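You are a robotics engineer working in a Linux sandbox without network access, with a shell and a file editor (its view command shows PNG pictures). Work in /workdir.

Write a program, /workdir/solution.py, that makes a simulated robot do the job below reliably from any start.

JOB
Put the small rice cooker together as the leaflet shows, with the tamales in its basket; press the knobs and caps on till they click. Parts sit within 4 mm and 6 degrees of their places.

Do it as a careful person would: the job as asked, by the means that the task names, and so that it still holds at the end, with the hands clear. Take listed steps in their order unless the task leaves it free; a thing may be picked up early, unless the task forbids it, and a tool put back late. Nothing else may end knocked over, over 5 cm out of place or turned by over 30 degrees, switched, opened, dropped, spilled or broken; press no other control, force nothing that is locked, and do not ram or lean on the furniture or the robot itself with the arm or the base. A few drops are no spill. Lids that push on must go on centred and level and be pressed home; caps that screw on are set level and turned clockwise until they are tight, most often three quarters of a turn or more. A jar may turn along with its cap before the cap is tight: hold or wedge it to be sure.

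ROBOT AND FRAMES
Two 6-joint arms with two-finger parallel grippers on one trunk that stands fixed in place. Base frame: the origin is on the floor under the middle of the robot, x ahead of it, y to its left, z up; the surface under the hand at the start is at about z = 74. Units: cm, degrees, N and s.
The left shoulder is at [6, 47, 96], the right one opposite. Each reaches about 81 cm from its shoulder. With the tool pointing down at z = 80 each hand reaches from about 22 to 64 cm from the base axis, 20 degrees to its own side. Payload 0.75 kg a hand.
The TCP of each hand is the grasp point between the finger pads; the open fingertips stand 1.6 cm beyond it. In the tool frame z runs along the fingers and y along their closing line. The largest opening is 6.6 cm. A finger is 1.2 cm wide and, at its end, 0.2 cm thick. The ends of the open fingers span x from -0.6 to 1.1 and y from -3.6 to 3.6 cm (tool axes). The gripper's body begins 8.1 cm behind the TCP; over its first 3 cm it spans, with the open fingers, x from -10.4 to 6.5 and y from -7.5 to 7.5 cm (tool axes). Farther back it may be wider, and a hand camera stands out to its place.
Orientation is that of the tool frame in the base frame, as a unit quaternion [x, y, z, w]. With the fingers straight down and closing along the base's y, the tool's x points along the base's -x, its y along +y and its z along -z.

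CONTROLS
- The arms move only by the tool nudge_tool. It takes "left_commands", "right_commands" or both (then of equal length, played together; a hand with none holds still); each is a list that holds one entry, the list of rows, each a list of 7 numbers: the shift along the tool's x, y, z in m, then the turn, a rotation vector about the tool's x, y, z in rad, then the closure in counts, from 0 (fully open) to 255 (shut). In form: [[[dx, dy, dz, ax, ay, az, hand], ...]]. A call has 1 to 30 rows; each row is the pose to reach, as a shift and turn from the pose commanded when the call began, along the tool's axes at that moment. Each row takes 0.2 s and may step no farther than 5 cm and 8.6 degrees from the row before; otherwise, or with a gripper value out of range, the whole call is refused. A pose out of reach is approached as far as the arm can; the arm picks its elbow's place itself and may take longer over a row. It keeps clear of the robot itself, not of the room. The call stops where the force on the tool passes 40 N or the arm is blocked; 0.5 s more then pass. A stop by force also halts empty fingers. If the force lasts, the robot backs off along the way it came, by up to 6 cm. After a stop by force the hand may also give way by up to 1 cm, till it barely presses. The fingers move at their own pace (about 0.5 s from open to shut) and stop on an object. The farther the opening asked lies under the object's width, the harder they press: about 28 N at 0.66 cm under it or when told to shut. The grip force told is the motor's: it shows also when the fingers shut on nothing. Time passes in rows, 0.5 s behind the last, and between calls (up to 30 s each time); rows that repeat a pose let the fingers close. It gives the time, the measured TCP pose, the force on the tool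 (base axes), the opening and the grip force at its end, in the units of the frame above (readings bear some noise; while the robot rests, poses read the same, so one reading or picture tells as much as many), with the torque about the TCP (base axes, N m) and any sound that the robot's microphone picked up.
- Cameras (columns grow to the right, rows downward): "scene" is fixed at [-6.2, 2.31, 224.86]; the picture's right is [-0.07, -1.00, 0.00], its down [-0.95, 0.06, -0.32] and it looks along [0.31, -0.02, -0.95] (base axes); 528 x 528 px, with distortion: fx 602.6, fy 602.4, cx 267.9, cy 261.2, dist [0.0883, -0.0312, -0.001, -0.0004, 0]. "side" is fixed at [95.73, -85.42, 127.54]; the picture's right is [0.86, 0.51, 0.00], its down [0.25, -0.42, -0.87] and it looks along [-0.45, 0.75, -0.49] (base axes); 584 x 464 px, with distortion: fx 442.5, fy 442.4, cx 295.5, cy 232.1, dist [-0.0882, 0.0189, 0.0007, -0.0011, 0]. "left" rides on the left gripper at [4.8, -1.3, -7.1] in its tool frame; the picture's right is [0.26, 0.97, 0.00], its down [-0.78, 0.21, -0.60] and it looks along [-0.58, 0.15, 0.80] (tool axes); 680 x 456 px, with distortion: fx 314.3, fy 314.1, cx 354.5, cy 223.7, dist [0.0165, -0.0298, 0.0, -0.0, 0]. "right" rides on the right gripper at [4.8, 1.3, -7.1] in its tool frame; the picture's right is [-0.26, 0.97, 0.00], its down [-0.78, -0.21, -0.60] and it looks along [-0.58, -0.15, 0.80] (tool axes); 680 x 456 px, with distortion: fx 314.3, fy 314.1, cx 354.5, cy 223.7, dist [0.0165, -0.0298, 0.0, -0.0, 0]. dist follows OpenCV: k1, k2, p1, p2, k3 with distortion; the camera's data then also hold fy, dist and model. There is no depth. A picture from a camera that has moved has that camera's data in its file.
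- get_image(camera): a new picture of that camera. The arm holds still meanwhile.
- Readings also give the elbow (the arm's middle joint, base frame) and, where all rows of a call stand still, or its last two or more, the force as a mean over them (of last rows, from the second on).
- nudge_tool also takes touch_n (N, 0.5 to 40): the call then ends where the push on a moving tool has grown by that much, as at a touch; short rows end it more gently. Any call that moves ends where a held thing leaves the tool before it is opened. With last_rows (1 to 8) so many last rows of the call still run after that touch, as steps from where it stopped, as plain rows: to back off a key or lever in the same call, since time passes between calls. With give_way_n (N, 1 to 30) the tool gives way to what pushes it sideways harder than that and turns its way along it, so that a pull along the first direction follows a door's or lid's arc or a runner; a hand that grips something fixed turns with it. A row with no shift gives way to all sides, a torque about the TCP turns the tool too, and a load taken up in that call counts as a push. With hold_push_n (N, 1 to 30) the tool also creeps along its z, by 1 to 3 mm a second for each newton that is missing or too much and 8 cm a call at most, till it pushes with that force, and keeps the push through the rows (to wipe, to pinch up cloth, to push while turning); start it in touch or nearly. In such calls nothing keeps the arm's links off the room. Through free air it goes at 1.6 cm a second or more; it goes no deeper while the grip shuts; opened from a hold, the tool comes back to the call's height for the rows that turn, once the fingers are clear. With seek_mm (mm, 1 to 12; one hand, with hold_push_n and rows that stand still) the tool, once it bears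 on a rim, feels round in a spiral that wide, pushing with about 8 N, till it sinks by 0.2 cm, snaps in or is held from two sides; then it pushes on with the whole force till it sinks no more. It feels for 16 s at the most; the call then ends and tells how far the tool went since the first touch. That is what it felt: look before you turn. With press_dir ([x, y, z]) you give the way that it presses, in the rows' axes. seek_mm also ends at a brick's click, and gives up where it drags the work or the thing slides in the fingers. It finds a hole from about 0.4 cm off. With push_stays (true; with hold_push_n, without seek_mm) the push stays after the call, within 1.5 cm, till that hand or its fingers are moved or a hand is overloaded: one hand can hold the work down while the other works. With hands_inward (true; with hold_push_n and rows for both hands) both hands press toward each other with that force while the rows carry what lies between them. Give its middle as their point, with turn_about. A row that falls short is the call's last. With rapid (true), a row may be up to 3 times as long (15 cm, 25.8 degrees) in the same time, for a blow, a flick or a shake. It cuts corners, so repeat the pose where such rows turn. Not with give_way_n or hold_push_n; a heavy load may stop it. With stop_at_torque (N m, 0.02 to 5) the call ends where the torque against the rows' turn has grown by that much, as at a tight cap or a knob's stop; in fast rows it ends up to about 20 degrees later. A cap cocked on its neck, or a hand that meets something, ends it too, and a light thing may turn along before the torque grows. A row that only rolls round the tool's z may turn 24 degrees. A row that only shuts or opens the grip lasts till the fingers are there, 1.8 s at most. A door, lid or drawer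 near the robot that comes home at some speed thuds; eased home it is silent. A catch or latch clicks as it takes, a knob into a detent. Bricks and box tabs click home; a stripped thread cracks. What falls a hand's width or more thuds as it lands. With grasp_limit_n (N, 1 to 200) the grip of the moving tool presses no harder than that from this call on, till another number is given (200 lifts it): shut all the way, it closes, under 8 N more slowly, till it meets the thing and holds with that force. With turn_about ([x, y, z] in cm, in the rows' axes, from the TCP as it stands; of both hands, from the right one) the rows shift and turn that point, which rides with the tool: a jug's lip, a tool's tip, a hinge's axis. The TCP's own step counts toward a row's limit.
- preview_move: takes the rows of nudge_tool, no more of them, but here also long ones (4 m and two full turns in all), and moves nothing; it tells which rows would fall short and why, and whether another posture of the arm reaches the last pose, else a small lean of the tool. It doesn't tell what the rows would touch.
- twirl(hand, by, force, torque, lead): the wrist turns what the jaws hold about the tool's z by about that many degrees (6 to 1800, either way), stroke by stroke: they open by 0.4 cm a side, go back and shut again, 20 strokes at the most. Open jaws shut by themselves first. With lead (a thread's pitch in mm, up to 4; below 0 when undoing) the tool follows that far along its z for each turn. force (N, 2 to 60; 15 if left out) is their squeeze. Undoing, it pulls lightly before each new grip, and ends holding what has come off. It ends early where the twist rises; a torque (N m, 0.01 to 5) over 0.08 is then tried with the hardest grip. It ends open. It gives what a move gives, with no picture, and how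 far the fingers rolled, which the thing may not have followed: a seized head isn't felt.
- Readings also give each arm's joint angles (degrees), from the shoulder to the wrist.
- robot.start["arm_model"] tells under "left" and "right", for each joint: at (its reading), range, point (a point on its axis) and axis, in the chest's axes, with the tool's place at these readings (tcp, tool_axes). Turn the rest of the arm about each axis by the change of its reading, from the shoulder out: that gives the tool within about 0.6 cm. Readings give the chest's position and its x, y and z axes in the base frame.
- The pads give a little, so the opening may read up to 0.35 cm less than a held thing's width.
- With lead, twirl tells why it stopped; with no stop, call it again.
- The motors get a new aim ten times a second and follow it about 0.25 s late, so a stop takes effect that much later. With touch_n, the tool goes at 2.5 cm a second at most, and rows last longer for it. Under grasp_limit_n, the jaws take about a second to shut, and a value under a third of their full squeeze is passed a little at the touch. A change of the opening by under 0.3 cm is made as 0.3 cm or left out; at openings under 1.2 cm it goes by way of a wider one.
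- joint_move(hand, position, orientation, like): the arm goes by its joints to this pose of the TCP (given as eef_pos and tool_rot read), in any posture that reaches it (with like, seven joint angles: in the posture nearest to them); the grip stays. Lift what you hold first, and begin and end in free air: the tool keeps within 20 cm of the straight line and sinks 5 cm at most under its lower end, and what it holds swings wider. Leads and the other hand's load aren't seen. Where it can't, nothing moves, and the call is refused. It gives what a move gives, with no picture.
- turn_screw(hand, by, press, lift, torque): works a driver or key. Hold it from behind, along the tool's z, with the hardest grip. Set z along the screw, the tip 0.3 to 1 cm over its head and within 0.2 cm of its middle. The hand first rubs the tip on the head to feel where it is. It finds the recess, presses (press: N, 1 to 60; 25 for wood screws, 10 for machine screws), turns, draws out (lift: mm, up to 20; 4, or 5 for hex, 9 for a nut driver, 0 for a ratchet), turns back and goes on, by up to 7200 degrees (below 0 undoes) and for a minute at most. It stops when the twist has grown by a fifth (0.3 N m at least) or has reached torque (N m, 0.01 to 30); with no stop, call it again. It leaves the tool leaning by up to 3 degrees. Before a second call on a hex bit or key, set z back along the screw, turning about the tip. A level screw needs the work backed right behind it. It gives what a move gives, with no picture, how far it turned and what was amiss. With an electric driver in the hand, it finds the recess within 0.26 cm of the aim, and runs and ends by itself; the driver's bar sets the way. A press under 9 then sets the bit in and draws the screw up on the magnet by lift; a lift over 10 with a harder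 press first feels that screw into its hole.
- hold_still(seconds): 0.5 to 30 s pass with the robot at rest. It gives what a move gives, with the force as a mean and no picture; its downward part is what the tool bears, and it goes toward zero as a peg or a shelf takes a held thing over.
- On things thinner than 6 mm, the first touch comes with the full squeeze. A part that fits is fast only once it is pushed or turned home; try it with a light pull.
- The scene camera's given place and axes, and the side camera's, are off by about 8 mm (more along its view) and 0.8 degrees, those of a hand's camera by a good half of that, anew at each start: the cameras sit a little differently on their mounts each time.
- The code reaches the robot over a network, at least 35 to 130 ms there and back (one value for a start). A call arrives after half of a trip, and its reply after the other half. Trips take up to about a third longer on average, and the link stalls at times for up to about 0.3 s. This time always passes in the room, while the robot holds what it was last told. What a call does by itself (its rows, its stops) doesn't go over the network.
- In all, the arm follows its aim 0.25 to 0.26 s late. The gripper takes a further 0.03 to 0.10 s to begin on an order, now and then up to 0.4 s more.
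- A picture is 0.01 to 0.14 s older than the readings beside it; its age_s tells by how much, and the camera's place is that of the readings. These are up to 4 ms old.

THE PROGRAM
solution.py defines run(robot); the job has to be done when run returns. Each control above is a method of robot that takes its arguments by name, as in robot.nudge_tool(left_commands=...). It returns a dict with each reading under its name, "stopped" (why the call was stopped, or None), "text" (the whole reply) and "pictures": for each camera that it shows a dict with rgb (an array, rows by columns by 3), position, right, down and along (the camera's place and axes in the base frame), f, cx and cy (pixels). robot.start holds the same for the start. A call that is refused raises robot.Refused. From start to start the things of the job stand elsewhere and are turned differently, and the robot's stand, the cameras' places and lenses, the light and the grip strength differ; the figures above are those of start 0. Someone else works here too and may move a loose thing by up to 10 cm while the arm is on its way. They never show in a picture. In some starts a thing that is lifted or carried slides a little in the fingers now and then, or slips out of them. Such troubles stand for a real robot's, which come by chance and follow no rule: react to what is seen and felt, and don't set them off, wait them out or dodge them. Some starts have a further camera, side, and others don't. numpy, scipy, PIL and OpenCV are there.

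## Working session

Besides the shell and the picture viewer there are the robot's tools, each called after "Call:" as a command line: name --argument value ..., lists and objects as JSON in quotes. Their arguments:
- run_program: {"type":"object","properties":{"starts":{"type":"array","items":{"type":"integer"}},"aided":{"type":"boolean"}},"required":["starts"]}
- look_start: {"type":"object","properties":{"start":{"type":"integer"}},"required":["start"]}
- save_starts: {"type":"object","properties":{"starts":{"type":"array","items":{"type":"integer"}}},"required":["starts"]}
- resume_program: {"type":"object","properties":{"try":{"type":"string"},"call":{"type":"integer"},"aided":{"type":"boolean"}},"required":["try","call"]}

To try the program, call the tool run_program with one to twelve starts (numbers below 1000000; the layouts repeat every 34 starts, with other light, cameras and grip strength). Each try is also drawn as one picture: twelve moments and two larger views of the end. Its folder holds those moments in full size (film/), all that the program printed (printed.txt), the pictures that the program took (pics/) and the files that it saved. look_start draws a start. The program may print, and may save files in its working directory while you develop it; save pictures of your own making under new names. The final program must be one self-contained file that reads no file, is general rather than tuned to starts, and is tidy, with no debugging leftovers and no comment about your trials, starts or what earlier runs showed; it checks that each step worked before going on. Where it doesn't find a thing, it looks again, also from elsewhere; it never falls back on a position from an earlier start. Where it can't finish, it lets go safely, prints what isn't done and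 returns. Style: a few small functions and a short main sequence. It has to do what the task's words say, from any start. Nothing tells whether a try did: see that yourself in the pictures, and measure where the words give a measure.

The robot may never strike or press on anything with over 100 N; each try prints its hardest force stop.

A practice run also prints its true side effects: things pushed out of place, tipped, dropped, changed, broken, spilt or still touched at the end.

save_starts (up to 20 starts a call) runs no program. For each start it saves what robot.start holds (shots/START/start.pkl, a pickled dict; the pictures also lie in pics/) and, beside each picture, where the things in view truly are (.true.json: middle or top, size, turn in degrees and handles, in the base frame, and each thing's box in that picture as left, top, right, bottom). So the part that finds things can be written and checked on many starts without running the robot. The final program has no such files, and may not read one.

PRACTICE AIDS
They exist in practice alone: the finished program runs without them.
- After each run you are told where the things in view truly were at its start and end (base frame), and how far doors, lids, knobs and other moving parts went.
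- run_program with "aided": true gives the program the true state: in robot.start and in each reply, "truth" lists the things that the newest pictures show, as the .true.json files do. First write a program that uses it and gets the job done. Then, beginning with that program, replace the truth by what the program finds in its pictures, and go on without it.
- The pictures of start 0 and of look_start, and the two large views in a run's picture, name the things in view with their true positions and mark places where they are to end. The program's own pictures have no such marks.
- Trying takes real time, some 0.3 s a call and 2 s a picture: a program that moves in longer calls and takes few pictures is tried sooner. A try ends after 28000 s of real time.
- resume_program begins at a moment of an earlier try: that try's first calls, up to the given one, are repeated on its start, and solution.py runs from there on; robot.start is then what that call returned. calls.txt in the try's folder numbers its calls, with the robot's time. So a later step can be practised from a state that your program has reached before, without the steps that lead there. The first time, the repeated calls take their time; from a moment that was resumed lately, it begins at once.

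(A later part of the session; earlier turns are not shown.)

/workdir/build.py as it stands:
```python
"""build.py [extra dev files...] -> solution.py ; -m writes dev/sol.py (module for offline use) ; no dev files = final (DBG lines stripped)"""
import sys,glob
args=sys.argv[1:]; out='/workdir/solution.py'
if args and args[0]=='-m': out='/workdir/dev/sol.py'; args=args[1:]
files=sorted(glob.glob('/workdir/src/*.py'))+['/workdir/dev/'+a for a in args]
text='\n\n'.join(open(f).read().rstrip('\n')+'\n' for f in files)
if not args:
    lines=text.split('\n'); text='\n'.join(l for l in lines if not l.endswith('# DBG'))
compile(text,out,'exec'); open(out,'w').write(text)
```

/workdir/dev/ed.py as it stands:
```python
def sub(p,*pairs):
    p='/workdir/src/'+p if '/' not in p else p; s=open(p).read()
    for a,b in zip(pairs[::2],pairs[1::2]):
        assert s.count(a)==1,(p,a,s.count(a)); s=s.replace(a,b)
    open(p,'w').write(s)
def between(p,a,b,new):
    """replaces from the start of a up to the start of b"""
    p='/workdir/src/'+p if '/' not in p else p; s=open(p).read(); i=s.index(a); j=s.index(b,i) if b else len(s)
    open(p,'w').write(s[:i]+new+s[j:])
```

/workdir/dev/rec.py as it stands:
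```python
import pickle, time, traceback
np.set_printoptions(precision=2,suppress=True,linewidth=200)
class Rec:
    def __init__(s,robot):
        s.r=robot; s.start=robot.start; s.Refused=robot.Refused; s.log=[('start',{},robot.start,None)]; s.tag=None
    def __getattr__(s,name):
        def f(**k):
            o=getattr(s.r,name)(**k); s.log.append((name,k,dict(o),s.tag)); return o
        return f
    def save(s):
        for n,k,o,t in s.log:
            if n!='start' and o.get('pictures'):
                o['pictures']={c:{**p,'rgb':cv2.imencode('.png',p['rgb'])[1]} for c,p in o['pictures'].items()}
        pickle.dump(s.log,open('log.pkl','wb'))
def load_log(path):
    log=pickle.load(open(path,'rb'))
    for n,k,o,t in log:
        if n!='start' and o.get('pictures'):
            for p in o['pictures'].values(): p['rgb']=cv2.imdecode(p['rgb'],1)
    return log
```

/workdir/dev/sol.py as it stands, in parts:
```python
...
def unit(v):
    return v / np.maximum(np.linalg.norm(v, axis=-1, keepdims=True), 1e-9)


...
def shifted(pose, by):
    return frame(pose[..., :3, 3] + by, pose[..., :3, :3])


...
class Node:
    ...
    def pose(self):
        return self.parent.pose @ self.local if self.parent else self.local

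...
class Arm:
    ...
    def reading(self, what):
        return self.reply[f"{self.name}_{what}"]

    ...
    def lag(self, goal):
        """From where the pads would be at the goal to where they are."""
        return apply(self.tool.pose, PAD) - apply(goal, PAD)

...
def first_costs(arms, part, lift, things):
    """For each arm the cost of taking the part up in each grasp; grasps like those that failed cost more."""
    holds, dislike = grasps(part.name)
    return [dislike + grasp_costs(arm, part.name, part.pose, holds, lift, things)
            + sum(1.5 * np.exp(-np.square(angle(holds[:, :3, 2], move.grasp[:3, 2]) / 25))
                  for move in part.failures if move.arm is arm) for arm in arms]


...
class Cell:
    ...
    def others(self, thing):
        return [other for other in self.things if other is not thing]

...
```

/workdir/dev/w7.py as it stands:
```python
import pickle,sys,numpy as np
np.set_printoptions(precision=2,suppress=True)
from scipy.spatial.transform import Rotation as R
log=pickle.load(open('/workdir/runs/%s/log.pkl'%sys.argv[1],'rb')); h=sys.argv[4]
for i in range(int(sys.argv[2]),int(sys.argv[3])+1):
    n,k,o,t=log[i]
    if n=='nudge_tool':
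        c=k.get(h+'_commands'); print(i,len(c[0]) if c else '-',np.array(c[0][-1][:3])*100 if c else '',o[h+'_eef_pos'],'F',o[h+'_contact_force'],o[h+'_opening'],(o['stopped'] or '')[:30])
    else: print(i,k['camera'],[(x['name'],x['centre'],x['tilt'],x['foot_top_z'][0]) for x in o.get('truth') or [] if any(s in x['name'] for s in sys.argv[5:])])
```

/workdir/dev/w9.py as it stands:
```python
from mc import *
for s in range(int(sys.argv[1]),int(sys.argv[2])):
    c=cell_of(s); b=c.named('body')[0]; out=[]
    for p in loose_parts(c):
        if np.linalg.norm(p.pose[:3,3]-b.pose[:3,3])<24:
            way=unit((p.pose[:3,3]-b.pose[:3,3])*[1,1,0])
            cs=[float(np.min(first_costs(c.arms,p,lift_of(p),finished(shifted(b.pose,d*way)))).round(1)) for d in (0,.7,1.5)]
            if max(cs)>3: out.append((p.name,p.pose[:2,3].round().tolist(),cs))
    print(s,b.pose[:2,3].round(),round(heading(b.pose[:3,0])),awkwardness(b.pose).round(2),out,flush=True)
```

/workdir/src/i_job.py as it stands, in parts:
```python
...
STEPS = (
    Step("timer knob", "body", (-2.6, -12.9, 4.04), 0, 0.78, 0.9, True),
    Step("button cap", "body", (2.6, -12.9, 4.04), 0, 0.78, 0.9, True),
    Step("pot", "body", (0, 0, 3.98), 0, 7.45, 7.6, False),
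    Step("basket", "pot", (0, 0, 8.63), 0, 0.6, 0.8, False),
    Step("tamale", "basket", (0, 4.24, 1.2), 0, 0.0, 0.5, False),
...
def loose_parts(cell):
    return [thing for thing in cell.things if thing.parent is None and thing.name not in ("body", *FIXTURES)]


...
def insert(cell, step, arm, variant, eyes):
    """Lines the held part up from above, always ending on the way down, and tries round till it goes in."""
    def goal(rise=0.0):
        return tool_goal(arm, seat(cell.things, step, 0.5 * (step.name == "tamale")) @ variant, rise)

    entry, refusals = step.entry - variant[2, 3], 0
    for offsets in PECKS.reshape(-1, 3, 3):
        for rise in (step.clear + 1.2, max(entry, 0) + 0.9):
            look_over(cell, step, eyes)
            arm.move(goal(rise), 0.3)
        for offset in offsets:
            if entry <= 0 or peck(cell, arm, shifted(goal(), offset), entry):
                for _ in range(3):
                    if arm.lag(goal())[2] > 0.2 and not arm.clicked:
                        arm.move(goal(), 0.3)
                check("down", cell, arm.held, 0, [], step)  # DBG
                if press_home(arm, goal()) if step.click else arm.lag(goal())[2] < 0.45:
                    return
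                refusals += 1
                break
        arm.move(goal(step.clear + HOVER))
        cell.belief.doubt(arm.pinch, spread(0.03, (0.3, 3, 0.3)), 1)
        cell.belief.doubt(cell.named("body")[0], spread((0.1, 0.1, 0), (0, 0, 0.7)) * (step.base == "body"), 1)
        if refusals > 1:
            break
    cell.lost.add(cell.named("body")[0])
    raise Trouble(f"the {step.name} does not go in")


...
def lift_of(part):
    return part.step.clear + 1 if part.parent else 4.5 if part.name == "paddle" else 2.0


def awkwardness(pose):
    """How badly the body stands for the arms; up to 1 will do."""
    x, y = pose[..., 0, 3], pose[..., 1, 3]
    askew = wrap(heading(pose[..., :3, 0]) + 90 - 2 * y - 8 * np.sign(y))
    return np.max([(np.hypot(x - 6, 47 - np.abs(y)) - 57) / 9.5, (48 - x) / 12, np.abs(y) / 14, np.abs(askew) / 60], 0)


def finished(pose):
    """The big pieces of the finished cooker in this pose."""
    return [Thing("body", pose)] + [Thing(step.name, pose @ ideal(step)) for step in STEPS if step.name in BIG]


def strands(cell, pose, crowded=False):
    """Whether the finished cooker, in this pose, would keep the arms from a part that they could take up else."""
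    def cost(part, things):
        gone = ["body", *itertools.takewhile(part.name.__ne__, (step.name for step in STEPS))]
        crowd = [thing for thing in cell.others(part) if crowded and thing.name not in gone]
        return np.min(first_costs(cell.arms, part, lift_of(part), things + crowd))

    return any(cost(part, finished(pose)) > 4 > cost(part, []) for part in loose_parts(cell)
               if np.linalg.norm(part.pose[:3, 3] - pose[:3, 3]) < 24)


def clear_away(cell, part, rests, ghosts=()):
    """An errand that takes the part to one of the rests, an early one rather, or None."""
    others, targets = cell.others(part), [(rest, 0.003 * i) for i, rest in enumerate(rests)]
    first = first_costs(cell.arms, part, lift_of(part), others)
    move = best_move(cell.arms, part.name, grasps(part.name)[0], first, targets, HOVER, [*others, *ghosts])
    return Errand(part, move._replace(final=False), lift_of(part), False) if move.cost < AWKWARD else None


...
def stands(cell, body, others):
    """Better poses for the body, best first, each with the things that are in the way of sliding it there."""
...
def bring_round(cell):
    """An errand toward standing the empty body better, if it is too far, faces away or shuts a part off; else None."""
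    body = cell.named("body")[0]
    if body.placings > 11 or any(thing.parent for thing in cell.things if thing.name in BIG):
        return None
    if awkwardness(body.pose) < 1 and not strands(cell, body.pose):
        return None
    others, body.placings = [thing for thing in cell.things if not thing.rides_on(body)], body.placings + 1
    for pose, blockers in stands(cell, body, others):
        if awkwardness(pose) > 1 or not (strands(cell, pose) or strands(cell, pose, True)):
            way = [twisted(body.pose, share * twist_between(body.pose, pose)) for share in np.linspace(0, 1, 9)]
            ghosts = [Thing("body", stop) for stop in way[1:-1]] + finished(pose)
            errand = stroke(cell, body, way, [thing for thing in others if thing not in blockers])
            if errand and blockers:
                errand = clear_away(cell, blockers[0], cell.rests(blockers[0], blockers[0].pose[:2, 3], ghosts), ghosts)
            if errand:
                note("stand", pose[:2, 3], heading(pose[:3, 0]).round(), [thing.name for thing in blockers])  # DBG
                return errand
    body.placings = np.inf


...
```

```bash
cd /workdir/dev && export OMP_NUM_THREADS=1 && (python w9.py 0 17 > /tmp/a.txt & python w9.py 17 34 > /tmp/b.txt; wait); cat /tmp/a.txt /tmp/b.txt
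```

```text
0 [52. -0.] -90 0.89 []
1 [50. -2.] -92 0.66 []
2 [38.  5.] -2 1.18 []
3 [57.  2.] -90 1.11 []
4 [60.  4.] -90 1.25 []
5 [49. -2.] -90 0.53 []
6 [49.  5.] 93 2.75 []
7 [45. -1.] 0 1.65 [('float valve', [63.0, 1.0], [inf, inf, inf]), ('vent cap', [60.0, -6.0], [inf, inf, inf])]
8 [50. -2.] -93 0.62 []
9 [51. -0.] -87 0.83 []
10 [49.  0.] -172 1.5 []
11 [51.  0.] -89 0.84 []
12 [56.  3.] -88 1.06 []
13 [57.  0.] -90 1.29 []
14 [50. -2.] -94 0.62 []
15 [47. -5.] -90 0.33 [('tamale', [28.0, -2.0], [0.5, 5.5, inf])]
16 [56.  3.] -82 1.05 []
17 [48. 10.] 89 2.53 []
18 [50.  7.] -92 0.54 []
19 [50. -0.] -89 0.77 []
20 [49. -1.] -94 0.59 []
21 [50. -0.] -88 0.74 []
22 [56. -1.] -86 1.11 []
23 [50. -1.] -91 0.7 []
24 [56.  5.] -89 0.9 []
25 [51. -3.] -93 0.58 []
26 [49. -5.] -85 0.37 []
27 [56.  3.] -92 0.96 []
28 [50. -2.] -94 0.61 [('vent cap', [67.0, -9.0], [inf, inf, inf])]
29 [51. -4.] -92 0.55 []
30 [50. -4.] -88 0.54 []
31 [51. -3.] -102 0.66 []
32 [52. -1.] -89 0.8 []
33 [51. -1.] -91 0.77 []
```

```bash
cd /workdir && cp -r src src_032 && cd dev && python - <<'E'
from ed import *
between('i_job.py','def strands(','def clear_away(','''def strands(cell, pose, margin, crowded=False):
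    """Whether the finished cooker, within the margin of this pose, would keep the arms from a part that is free else."""
    def cost(part, things):
        gone = ["body", *itertools.takewhile(part.name.__ne__, (step.name for step in STEPS))]
        crowd = [thing for thing in cell.others(part) if crowded and thing.name not in gone]
        return np.min(first_costs(cell.arms, part, lift_of(part), things + crowd))

    ways = {part: (part.pose[:3, 3] - pose[:3, 3]) * [1, 1, 0] for part in loose_parts(cell)}
    return any(cost(part, finished(shifted(pose, margin * unit(way)))) > 4 > cost(part, [])
               for part, way in ways.items() if np.linalg.norm(way) < 24)


''')
sub('i_job.py','not strands(cell, body.pose):','not strands(cell, body.pose, 0.5):',
'''    for pose, blockers in stands(cell, body, others):
        if awkwardness(pose) > 1 or not (strands(cell, pose) or strands(cell, pose, True)):''',
'''    for margin, (pose, blockers) in itertools.product((1.5, 0.5), stands(cell, body, others)):
        if awkwardness(pose) > 1 or not (strands(cell, pose, margin) or strands(cell, pose, margin, True)):''',
'''                    if arm.lag(goal())[2] > 0.2 and not arm.clicked:''',
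'''                    if arm.lag(goal())[2] > 0.2 and not arm.clicked and arm.reading("contact_force")[2] < 18:''')
E
cd /workdir && python build.py -m rec.py dbg.py && cd dev && export OMP_NUM_THREADS=1 && (python mc.py -v 2 36 7 41 28 > /tmp/a.txt & python mc.py -v 15 17 10 6 49 > /tmp/b.txt; wait); cat /tmp/a.txt /tmp/b.txt
```

```text
2 ok n18 [41.  2.] -61 boy:L0.0>(40,1,-61) tib:R0.0 bup:L0.0 pot:L0.0 bat:R0.0 tae:L0.8 MOVED (moved) tae:L1.2 ind:R0.0 oud:L0.1 fle:L0.2 vep:R0.0 lib:L0.0 par:L3.3>(30,14,-120) par:R0.5 drp:R0.0 pae:R0.1 66s
36 ok n16 [42. -1.] -91 boy:L0.0>(41,-1,-88) tib:R0.0 bup:L0.0 pot:L0.0 bat:R0.0 tae:L1.4 tae:L0.8 tae:L0.9 ind:R0.0 oud:L0.2 fle:L0.2 vep:R0.0 lib:L0.0 par:L0.4 drp:R0.2 pae:R0.1 58s
7 ok n16 [39. -8.] -77 boy:L0.0>(39,-8,-75) tib:R0.0 bup:L0.4 pot:L0.0 bat:R0.0 tae:L1.9 tae:L1.2 tae:L0.9 ind:R0.0 oud:L0.3 fle:L1.0 vep:R0.1 lib:L0.0 par:R0.5 drp:R0.0 pae:R0.1 69s
41 ok n17 [41. -7.] -77 boy:L0.0>(40,-6,-73) tib:R0.0 bup:L0.3 pot:L0.0 bat:R0.0 tae:L1.9 tae:L1.1 MOVED (moved) tae:L0.9 ind:R0.0 oud:L0.3 fle:L1.1 vep:R0.3 lib:L0.0 par:R0.5 drp:R0.0 pae:R0.1 63s
28 ok n17 [49.  2.] -48 boy:L0.0>(48,2,-48) tib:R0.0 MOVED (moved) bup:L0.1 pot:L0.0 bat:R0.0 tae:L1.1 tae:L1.2 ind:R0.1 oud:L0.2 fle:L0.1 vep:R0.6 lib:L0.0 par:R0.0 drp:R0.0 pae:R0.1 35s
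15 ok n16 [47. -5.] -90 tib:R0.0 bup:L0.0 pot:L0.0 bat:R0.0 tae:R2.0 tae:L1.8 tae:L1.4 ind:R0.0 oud:L0.4 fle:L0.2 vep:R0.0 lib:L0.1 par:R0.0 drp:R0.2 pae:R6.8>(28,-22,180) pae:R2.6 35s
17 ok n16 [47.  6.] -47 boy:L0.0>(46,6,-45) tib:L0.0 bup:L0.0 pot:L0.0 bat:R0.0 tae:L0.8 ind:R0.2 oud:L0.1 fle:L0.1 vep:R0.1 lib:L0.0 par:R0.1 drp:R0.0 pae:R0.1 30s
10 ok n16 [48.  4.] -95 boy:L0.0>(47,3,-96) tib:R0.0 bup:L0.0 pot:L0.0 bat:R0.0 tae:L1.9 tae:L0.8 tae:L0.9 ind:R0.1 oud:L0.2 fle:L0.2 vep:R0.0 lib:L0.0 par:R0.0 drp:L0.2 pae:R0.1 37s
6 ok n17 [50.  7.] -41 boy:L0.1>(48,6,-42) tib:R0.0 bup:L0.1 pot:L0.0 bat:R0.0 tae:L0.8 tae:L0.9 ind:R0.3 MOVED (moved) oud:L0.8 fle:L0.1 vep:R0.1 lib:L0.0 par:R0.0 drp:R0.0 pae:R0.2 28s
49 ok n16 [48. -4.] -91 tib:R0.0 bup:L0.0 pot:L0.0 bat:R0.0 tae:R2.0 tae:R0.8 tae:L1.5 ind:R0.0 oud:L0.4 fle:L0.2 vep:R0.0 lib:L0.1 par:R0.0 drp:R0.3 pae:R6.3>(29,-20,90) pae:R2.1 37s
```

```bash
cd /workdir && cat src/e_arm.py; sed -n 385,402p src/i_job.py; sed -n 94,132p runs/032_start240/printed.txt | cut -c1-220
```

```text
# ---------------------------------------------------------------- arms

UPPER_ARM, FOREARM, HAND = 30.59, 30.0, 20.0
JOINT_AXES = (EZ, EY, EY, EZ, EY, EZ)
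JOINT_RANGE = np.array([[-170, -85, 12, -171, 12, -171], [170, 81, 162, 171, 124, 171]])
STIFFNESS = np.array([160, 240, 300, 55, 110, 50])  # N m per rad
WIDEST = 6.59
PAD = np.array([0.35, 0, 1.0])


def links(q):
    """The frames of the six joints and of the tool, relative to the shoulder, for stacks of joint angles."""
    frames = [np.eye(4)]
    for i, (axis, length) in enumerate(zip(JOINT_AXES, (0, 0, UPPER_ARM, FOREARM, 0, 0))):
        frames.append(frames[-1] @ frame(length * EZ, turn(axis, q[..., i])))
    return frames[1:] + [frames[-1] @ frame(HAND * EZ)]


def joint_angles(tool):
    """The elbow-up joint angles for stacks of tool poses relative to the shoulder; NaN beyond reach."""
    wrist = tool[..., :3, 3] - HAND * tool[..., :3, 2]
    span = np.linalg.norm(wrist, axis=-1)
    span = np.where((span < UPPER_ARM + FOREARM) & (span > 5), span, np.nan)
    lift = np.degrees(np.arccos((UPPER_ARM ** 2 + span ** 2 - FOREARM ** 2) / (2 * UPPER_ARM * span)))
    elbow = np.degrees(np.arccos((span ** 2 - UPPER_ARM ** 2 - FOREARM ** 2) / (2 * UPPER_ARM * FOREARM)))
    waist, shoulder = heading(wrist), angle(wrist, EZ) - lift
    hand = turn(EY, -shoulder - elbow) @ turn(EZ, -waist) @ tool[..., :3, :3]
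    return np.stack([waist, shoulder, elbow, heading(hand[..., 2]), angle(hand[..., 2], EZ),
                     heading(hand[..., 2, :] * [-1, 1, 1])], -1)


def pointing(azimuth, tilt, roll=0.0):
    """A tool rotation whose fingers lean from straight down toward the azimuth, the camera beneath them."""
    return turn(EZ, azimuth) @ turn(EY, np.subtract(180, tilt)) @ turn(EZ, roll)


def lead(q, drift):
    """How far the command has to lead each joint against its sag, and its friction in the way it drifts."""
    out = UPPER_ARM * np.sin(np.radians(q[1])) + FOREARM * np.sin(np.radians(q[1] + q[2]))
    sag = np.array([0, 0.044 * out - 0.7, 0.45, 0, 0.3, 0])
    friction = np.array([0.14, 0.023 * out, 0.35, 0.25, 0.25, 0.2])
    return friction * drift - sag


def hand_balls(opening, side):
    """Rows of x, y, z and radius that cover the hand in the tool frame, with some room round its bulky parts."""
    balls = [(5.5, -1.45 * side, -7.8, 1.75), (4.3, -side, -10.2, 2)] + [(0, 0, z, 3.8) for z in (-12.5, -15, -18)]
    balls += [(x, y, -9, 1.8) for x in (-0.7, 0.7) for y in np.linspace(-6.4, 6.4, 7)]
    balls += [(x, y, z, 2.2) for x in (-9, -6.5) for y in (-1, 1) for z in (-11, -13)]
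    for finger in (1, -1):
        balls += [(x, finger * (opening / 2 + 1.5), z, 1.25) for x in (-1.4, 1.4) for z in (-4.6, -6.6)]
        for up in (0.1, 0.7, 1.5, 2.4, 3.5, 4.8):
            radius = 0.1 + 0.167 * up
            balls += [(x, finger * (opening / 2 + 0.1 + 0.263 * up), 1.64 - up, radius + 0.04 * up)
                      for x in (radius - 0.12 - 0.355 * up, 0.88 + 0.204 * up - radius)]
    return np.array(balls)


class Joints(Node):
    """The way from shoulder to tool; its unknowns are the offsets of the joints' readings."""

    def __init__(self, parent):
        self.parent, self.read, self.offsets = parent, np.zeros(6), np.zeros(6)

    @property
    def local(self):
        return links(self.read + self.offsets)[-1]

    def motions(self):
        *joints, tool = links(self.read + self.offsets)
        axes = [joint[:3, :3] @ axis for joint, axis in zip(joints, JOINT_AXES)]
        return np.array([np.r_[np.cross(a, tool[:3, 3] - joint[:3, 3]), a] for joint, a in zip(joints, axes)]).T

    def correct(self, step):
        self.offsets = self.offsets + np.degrees(step)


class Arm:
    """One arm with its hand and camera. Poses are true ones; joint angles are as the motors read them."""

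    def __init__(self, robot, belief, name):
        self.robot, self.belief, self.name, self.side = robot, belief, name, 1 if name == "left" else -1
        self.shoulder = frame(np.add(robot.start["chest position"], (6, 47 * self.side, 0)))
        self.base = belief.doubt(Node(self.shoulder), spread(0.9, (0.25, 0.25, 0.01)))
        self.joints = belief.doubt(Joints(self.base), np.radians([1.2, 1.2, 1.5, 3, 3, 3]))
        self.tool = belief.doubt(Node(np.eye(4), self.joints), spread(0.1, 0.25))
        self.pinch = belief.doubt(Node(frame(PAD), self.tool), spread(0.1, 1))
        self.drift, self.bias, self.grip, self.reply = np.zeros(6), np.zeros(6), 0, robot.start
        self.partner, self.held, self.grasp, self.clicked, self.snags = None, None, None, False, 0
        self.joints.read = self.arrived = joint_angles(inv(self.shoulder) @ self.read_pose())
        mount = inv(self.read_pose()) @ camera_pose(robot.start["pictures"][name])
        self.camera = belief.doubt(Node(mount, self.tool), spread(0.5, 0.3))

    def reading(self, what):
        return self.reply[f"{self.name}_{what}"]

    def read_pose(self):
        return frame(self.reading("eef_pos"), Rotation.from_quat(self.reading("tool_rot")).as_matrix())

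    @property
    def q(self):
        return self.joints.read

    def stand(self, q):
        """Takes note of new joint angles; the small error that the arm's model leaves fades as it moves."""
        keep = np.exp(-np.abs(q - self.q) @ [1, 1, 1, 0.4, 0.4, 0.3] / 60)
        self.joints.read = q
        self.tool.local = twisted(np.eye(4), keep * twist_between(np.eye(4), self.tool.local))
        self.belief.doubt(self.tool, spread(0.1, 0.25) * np.sqrt(1.01 - keep ** 2), keep)

    def solve(self, poses):
        return joint_angles(inv(self.base.pose) @ poses @ inv(self.tool.local)) - self.joints.offsets

    def pose_at(self, q):
        return self.base.pose @ links(q + self.joints.offsets)[-1] @ self.tool.local

    def balls(self, q, opening):
        """Centres and radii of balls that cover the arm, for stacks of joint angles."""
        frames, hand = links(q + self.joints.offsets), hand_balls(opening, self.side)
        shoulder, elbow, wrist, tool = (self.base.pose @ frames[i] for i in (1, 2, 4, 6))
        steps = np.linspace(0, 1, 8)[:, None]
        limbs = [a[..., None, :3, 3] * (1 - steps) + b[..., None, :3, 3] * steps for a, b in ((shoulder, elbow), (elbow, wrist))]
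        return np.concatenate([apply(tool @ self.tool.local, hand[:, :3]), *limbs], -2), np.r_[hand[:, 3], [6] * 8, [4.5] * 8]

    def send(self, poses, **options):
        """One call through command poses that are given relative to the present command."""
        rows = [[*(pose[:3, 3] / 100), *Rotation.from_matrix(pose[:3, :3]).as_rotvec(), self.grip] for pose in poses]
        try:
            reply = self.robot.nudge_tool(**{f"{self.name}_commands": [np.array(rows, float).tolist()]}, **options)
        except self.robot.Refused as refusal:
            raise Trouble(f"the {self.name} arm refused: {refusal}") from refusal
        for arm in (self, self.partner):
            arm.reply = reply
            q = joint_angles(inv(arm.shoulder) @ arm.read_pose())
            if not np.isnan(q).any():
                arm.stand(q)
        self.arrived = self.q
        self.clicked |= any(sound in str(self.reply.get("heard")) for sound in ("snap", "click"))
        if self.reply.get("heard"):  # DBG
            note("heard", self.reply["heard"])  # DBG
        if self.reply["stopped"]:
            self.drift, self.bias = np.zeros(6), np.zeros(6)
            raise Trouble(f"the {self.name} arm was stopped: {self.reply['stopped']}")

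    def command(self, commands, pace):
        """Moves the command through these joint angles, the first being the present ones."""
        poses = links(evenly(np.array(commands), pace))[-1]
        for first in range(0, len(poses) - 1, 29):
            part = inv(poses[first]) @ poses[first + 1:first + 30]
            self.send([*part, part[-1]])

    def go(self, path, pace=1.0):
        """Goes through the joint angles of the path, leading each joint by its friction."""
        commands = [self.arrived + lead(self.arrived, self.drift)]
        for before, q in zip([self.q, *path], path):
            self.drift = np.clip(self.drift + (q - before) / 0.04, -1, 1)
            commands += [before + lead(before, self.drift), q + lead(q, self.drift)]
        self.command(commands, pace)

    def push(self, force):
        """Bends the soft joints so that the pads press straight down with this force on what bears them."""
        motions = self.joints.motions()
        lever = motions[:3] + np.cross(motions[3:].T, self.joints.local[:3, :3] @ PAD).T
        before, self.bias = self.bias, np.degrees(-force * lever[2] / 100 / STIFFNESS)
        self.command([self.q + before, self.q + self.bias], 0.35)

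    def line(self, goal):
        """The joint angles along a straight way to a pose."""
        start = self.tool.pose
        twist = twist_between(start, goal)
        count = int(np.linalg.norm(twist * [1, 1, 1, 15, 15, 15])) + 1
        path = self.solve(np.array([twisted(start, twist * (i + 1) / count) for i in range(count)]))
        if not np.all((path > JOINT_RANGE[0] - 4) & (path < JOINT_RANGE[1] + 3)):
            raise Trouble(f"the {self.name} arm cannot reach there")
        return path

    def move(self, goal, pace=0.35):
        self.go(self.line(goal), pace)

    def lag(self, goal):
        """From where the pads would be at the goal to where they are."""
        return apply(self.tool.pose, PAD) - apply(goal, PAD)

    def set_fingers(self, opening, **options):
        self.grip = float(np.clip(255 * (1 - opening / WIDEST), 0, 255))
        for _ in range(3):
            with contextlib.suppress(Trouble):
                return self.send([np.eye(4)] * 2, **options)

    @property
    def opening(self):
        return self.reading("opening")


def evenly(path, pace):
    """Joint angles along the path, a row apart, with a soft start and end."""
    path = np.concatenate([np.linspace(a, b, 6, endpoint=False) for a, b in zip(path, path[1:])] + [path[-1:]])
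    poses = links(path)[-1]
    shift = np.linalg.norm(np.diff(poses[:, :3, 3], axis=0), axis=1)
    swing = Rotation.from_matrix((inv(poses[:-1]) @ poses[1:])[:, :3, :3]).magnitude()
    way = np.r_[0, np.cumsum(np.maximum(shift / 4.0, np.degrees(swing) / 7.5) / pace + 1e-9)]
    speed = np.convolve(np.ones(int(way[-1]) + 1), np.ones(1 if way[-1] < 1 else 3))
    marks = np.r_[0, np.cumsum(speed)] / speed.sum() * way[-1]
    return np.stack([np.interp(marks, way, joint) for joint in path.T], 1)
    """Puts down what the hand holds, as a last resort right below it, and backs out from among the things."""
    part, arm.snags = arm.held, arm.snags + 1
    arm.set_fingers(0 if part else max(arm.opening, 1))
    if holding(arm) and arm.snags < 4:
        grasp = np.array([arm.grasp, inv(part.pose) @ arm.tool.pose])
        rest = min(cell.rests(part), default=part.pose, key=lambda rest: grasp_costs(
            arm, part.name, rest, grasp, HOVER, cell.others(part)).clip(0, 50).sum())
        if cell.clearance(arm, arm.q[None])[0] < 0.5:
            arm.move(shifted(arm.tool.pose, 3 * EZ))
        carry(cell, arm, rest)
    elif holding(arm):
        with contextlib.suppress(Trouble):
            while lowest(part.name, part.pose) > TABLE + 0.2 and arm.reading("contact_force")[2] < 9:
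                arm.move(shifted(arm.tool.pose, -0.7 * EZ))
    elif not part and cell.clearance(arm, arm.q[None])[0] < 1:
        with contextlib.suppress(Trouble):
            arm.move(arm.tool.pose @ frame(-BACK_OFF * EZ))
    if arm.held:
[130] plan pot left 0.0 True  tilt 20.0 lean 0.0 0.4 -6.4 roll 0.0
[135] pick pot 0.64/0.49  | err [ 0.15  0.11 -0.13] T0
[137] pick pot 0.55/0.53  | err [ 0.16  0.11 -0.11] T0
[138] grip 0.3 33.0 [-0.09 -0.01  0.07] [1.6, 1.4, 6.5]
[140] held pot 0.54/0.47  | err [ 0.17  0.16 -0.09] T1 hand [-0.08 -0.06 -0.05] [ 1.  -1.   1.1]
[146] cooker body 0.68 347
[146] held pot 0.69/0.45  | err [-0.07  0.16  0.03] T0 hand [-0.09 -0.04 -0.06] [ 1.5 -1.   1. ]
[146] over pot 0.00/0.45  off [-0.01  0.17 11.  ] t0.2 y0.0 | err [-0.07  0.16  0.03] T0 z14.9 hand [-0.09 -0.04 -0.06] [ 1.5 -1.   1. ]
[149] cooker body 0.67 341
[149] held pot 0.64/0.45  | err [-0.09  0.17  0.02] T0 hand [-0.09 -0.04 -0.06] [ 1.5 -0.9  0.9]
[149] over pot 0.00/0.45  off [ 0.02 -0.17  9.28] t0.2 y0.0 | err [-0.09  0.17  0.02] T0 z13.1 hand [-0.09 -0.04 -0.06] [ 1.5 -0.9  0.9]
[152] peck [-0.04 -0.16  6.58] of 7.0499999999999945 F -0.3 [0.5, 3.0, 2.3]
[154] TROUBLE the left arm was stopped: stopped in row 5 (left hand): the force on the tool passed its limit at 40 N (the readings are from after the stop); the commanded pose is now the measured one
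[160] held pot 0.45/0.75  | err [ 0.84 -0.09 -0.42] T1 hand [-0.24 -0.03 -0.11] [ 1.1 -1.8  1.5]
[165] checkpoint 165 t=294
[165] plan pot left 0.05 True  tilt 30.0 lean 0.0 0.4 -6.5 roll 0.0
[171] pick pot 0.53/0.57  | err [ 0.76 -0.18 -0.02] T0
[173] pick pot 0.52/0.62  | err [ 0.72 -0.16 -0.03] T0
[174] grip 0.3 33.0 [0.03 0.06 0.1 ] [1.7, -3.3, 7.2]
[176] held pot 0.34/0.70  | err [ 0.8  -0.24  0.08] T4 hand [0.04 0.03 0.03] [-1.6  0.9  1.6]
[181] cooker body 0.66 346
[181] held pot 0.65/0.49  | err [0.1  0.05 0.03] T2 hand [ 0.01  0.06 -0.01] [-2.4  0.3  1.9]
[181] over pot 0.00/0.49  off [-0.35  0.53 10.41] t1.7 y0.0 | err [0.1  0.05 0.03] T2 z14.0 hand [ 0.01  0.06 -0.01] [-2.4  0.3  1.9]
[184] cooker body 0.66 341
[184] held pot 0.64/0.50  | err [0.09 0.11 0.09] T0 hand [0.02 0.06 0.01] [-2.6  0.3  1.9]
[184] over pot 0.00/0.50  off [-0.04 -0.1   9.25] t0.3 y0.0 | err [0.09 0.11 0.09] T0 z13.1 hand [0.02 0.06 0.01] [-2.6  0.3  1.9]
[187] peck [0.01 0.02 6.54] of 7.050000000000009 F 0.9 [0.7, -0.3, 1.6]
[188] down pot 0.00  off [-0.05 -0.13  0.37] t0.3 y0.0 hand [0.02 0.06 0.01] [-2.6  0.3  1.9]
[190] cooker body 0.67 343
[190] held pot 0.66/0.53  | err [0.09 0.03 0.02] T0 hand [ 0.01  0.05 -0.03] [-2.6  0.   2.2]
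[190] over pot 0.00/0.53  off [-0.04 -0.11  0.39] t0.2 y0.0 | err [0.09 0.03 0.02] T0 z4.2 hand [ 0.01  0.05 -0.03] [-2.6  0.   2.2]
[194] cooker body 0.68 343
[194] held pot 0.63/0.55  | err [ 0.03 -0.1   0.1 ] T0 hand [ 0.01  0.04 -0.07] [-2.4  0.   2.6]
[194] over pot 0.00/0.55  off [ 0.01 -0.03  0.47] t0.2 y0.0 | err [ 0.03 -0.1   0.1 ] T0 z4.3 hand [ 0.01  0.04 -0.07] [-2.4  0.   2.6]
[200] cooker body 0.72 346
[200] placed pot 0.75/0.55  off [0.02 0.11 0.06] t0.3 y0.0 | err [ 0.07  0.04 -0.02] T0 z4.0
[200] final pot 0.29  off [0.07 0.09 0.02] t0.1 y0.0 | err [ 0.1   0.04 -0.05] T0 z4.0
[200] checkpoint 200 t=340
[200] plan basket right 0.0 True  tilt 20.0 lean 0.0 0.0 -4.1 roll 0.0
```

```bash
cd /workdir/dev && export OMP_NUM_THREADS=1 && python w7.py 032_start240 149 155 left pot body 2>&1 | cut -c1-260; grep -n "force on the tool" ../runs/032_start235/printed.txt; cd ..; grep -B12 -A3 "force on the tool" runs/032_start235/printed.txt | cut -c1-200
```

```text
149 right [('small cooker body', [40.6, 4.6, 79.7], 0, 74.0), ('small inner pot', [42.3, 6.3, 91.9], 0, 87.1)]
150 2 [ 0.66 -0.25  0.72] [39.84, 13.27, 96.24] F [0.8, -1.2, 0.6] 0.33 
151 2 [ 0.26 -0.1   0.58] [39.85, 13.4, 95.59] F [-1.3, 1.7, -0.3] 0.33 
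152 5 [0.03 0.22 0.84] [39.83, 13.1, 94.89] F [0.5, 3.0, 2.3] 0.33 
153 9 [ 2.78 -0.73  5.98] [40.45, 13.58, 90.14] F [-0.9, 10.0, 25.3] 0.55 
154 5 [ 0.05 -0.09  2.04] [40.37, 13.57, 89.97] F [-6.2, 5.1, 0.9] 0.59 stopped in row 5 (left hand): 
155 2 [0. 0. 0.] [40.38, 13.57, 89.99] F [-3.6, 3.6, 3.1] 0.59 
429:[554] TROUBLE the left arm was stopped: stopped in row 3 (left hand): the force on the tool passed its limit at 40 N (the readings are from after the stop); the commanded pose is now the measured one
[542] risen [-0.21  0.08  0.51]
[544] peck [ 0.19 -0.11  3.2 ] of 3.18 F 1.4 [2.1, 0.5, 6.1]
[545] risen [ 0.01 -0.02  0.69]
[547] cooker body 0.57 36
[547] cooker outer lid 0.51 40
[547] held drip cup 0.50/0.32  | err [-0.01 -0.17 -0.1 ] T1 hand [-0.16 -0.09 -0.08] [ 0.4 -0.7  0.2]
[547] over drip cup 0.00/0.32  off [-0.04  0.03  5.57] t0.7 y0.0 | err [-0.01 -0.17 -0.1 ] T1 z10.7 hand [-0.16 -0.09 -0.08] [ 0.4 -0.7  0.2]
[549] cooker body 0.54 44
[549] cooker outer lid 0.49 37
[549] held drip cup 0.47/0.29  | err [ 0.06 -0.12 -0.09] T1 hand [-0.19 -0.1  -0.08] [ 0.5 -1.3  0.2]
[549] over drip cup 0.00/0.29  off [0.09 0.15 4.78] t0.7 y0.0 | err [ 0.06 -0.12 -0.09] T1 z9.9 hand [-0.19 -0.1  -0.08] [ 0.5 -1.3  0.2]
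[552] peck [-0.03 -0.14  2.72] of 3.18 F 2.1 [1.8, 0.9, 3.6]
[554] TROUBLE the left arm was stopped: stopped in row 3 (left hand): the force on the tool passed its limit at 40 N (the readings are from after the stop); the commanded pose is now the measured one
[559] held drip cup 0.46/0.33  | err [ 0.33 -0.07  0.18] T10 hand [-0.44 -0.11 -0.22] [ 0.6 -0.5 -0. ]
[565] checkpoint 565 t=887
[565] plan drip cup left 0.31 True  tilt 35.0 lean 0.0 0.0 -0.1 roll 0.0
```

```bash
cd /workdir && cat dev/m1.py | head -20; python build.py rec.py dbg.py m1.py
```

```text
def resumed(cell):
    if RESUME: cell,_=restore(RESUME,cell.robot); Cell.survey=lambda s:None
    return cell
real_run=run
def run(robot):
    r=Rec(robot); STATE['robot']=r
    if RESUME: Cell.__init__=lambda s,robot:setattr(s,'robot',robot)
    try: real_run(r); r.get_image(camera='scene')
    except Exception: traceback.print_exc(file=__import__('sys').stdout)
    r.save(); print('\n'*2500)
RESUME=None
_next=next_errand; _recover=recover
def limited(f):
    def g(cell,*a):
        if len(cell.robot.log)>1150: raise RuntimeError('call limit')
        return f(cell,*a)
    return g
next_errand=limited(_next); recover=limited(_recover)
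STOP=0
if STOP:
```

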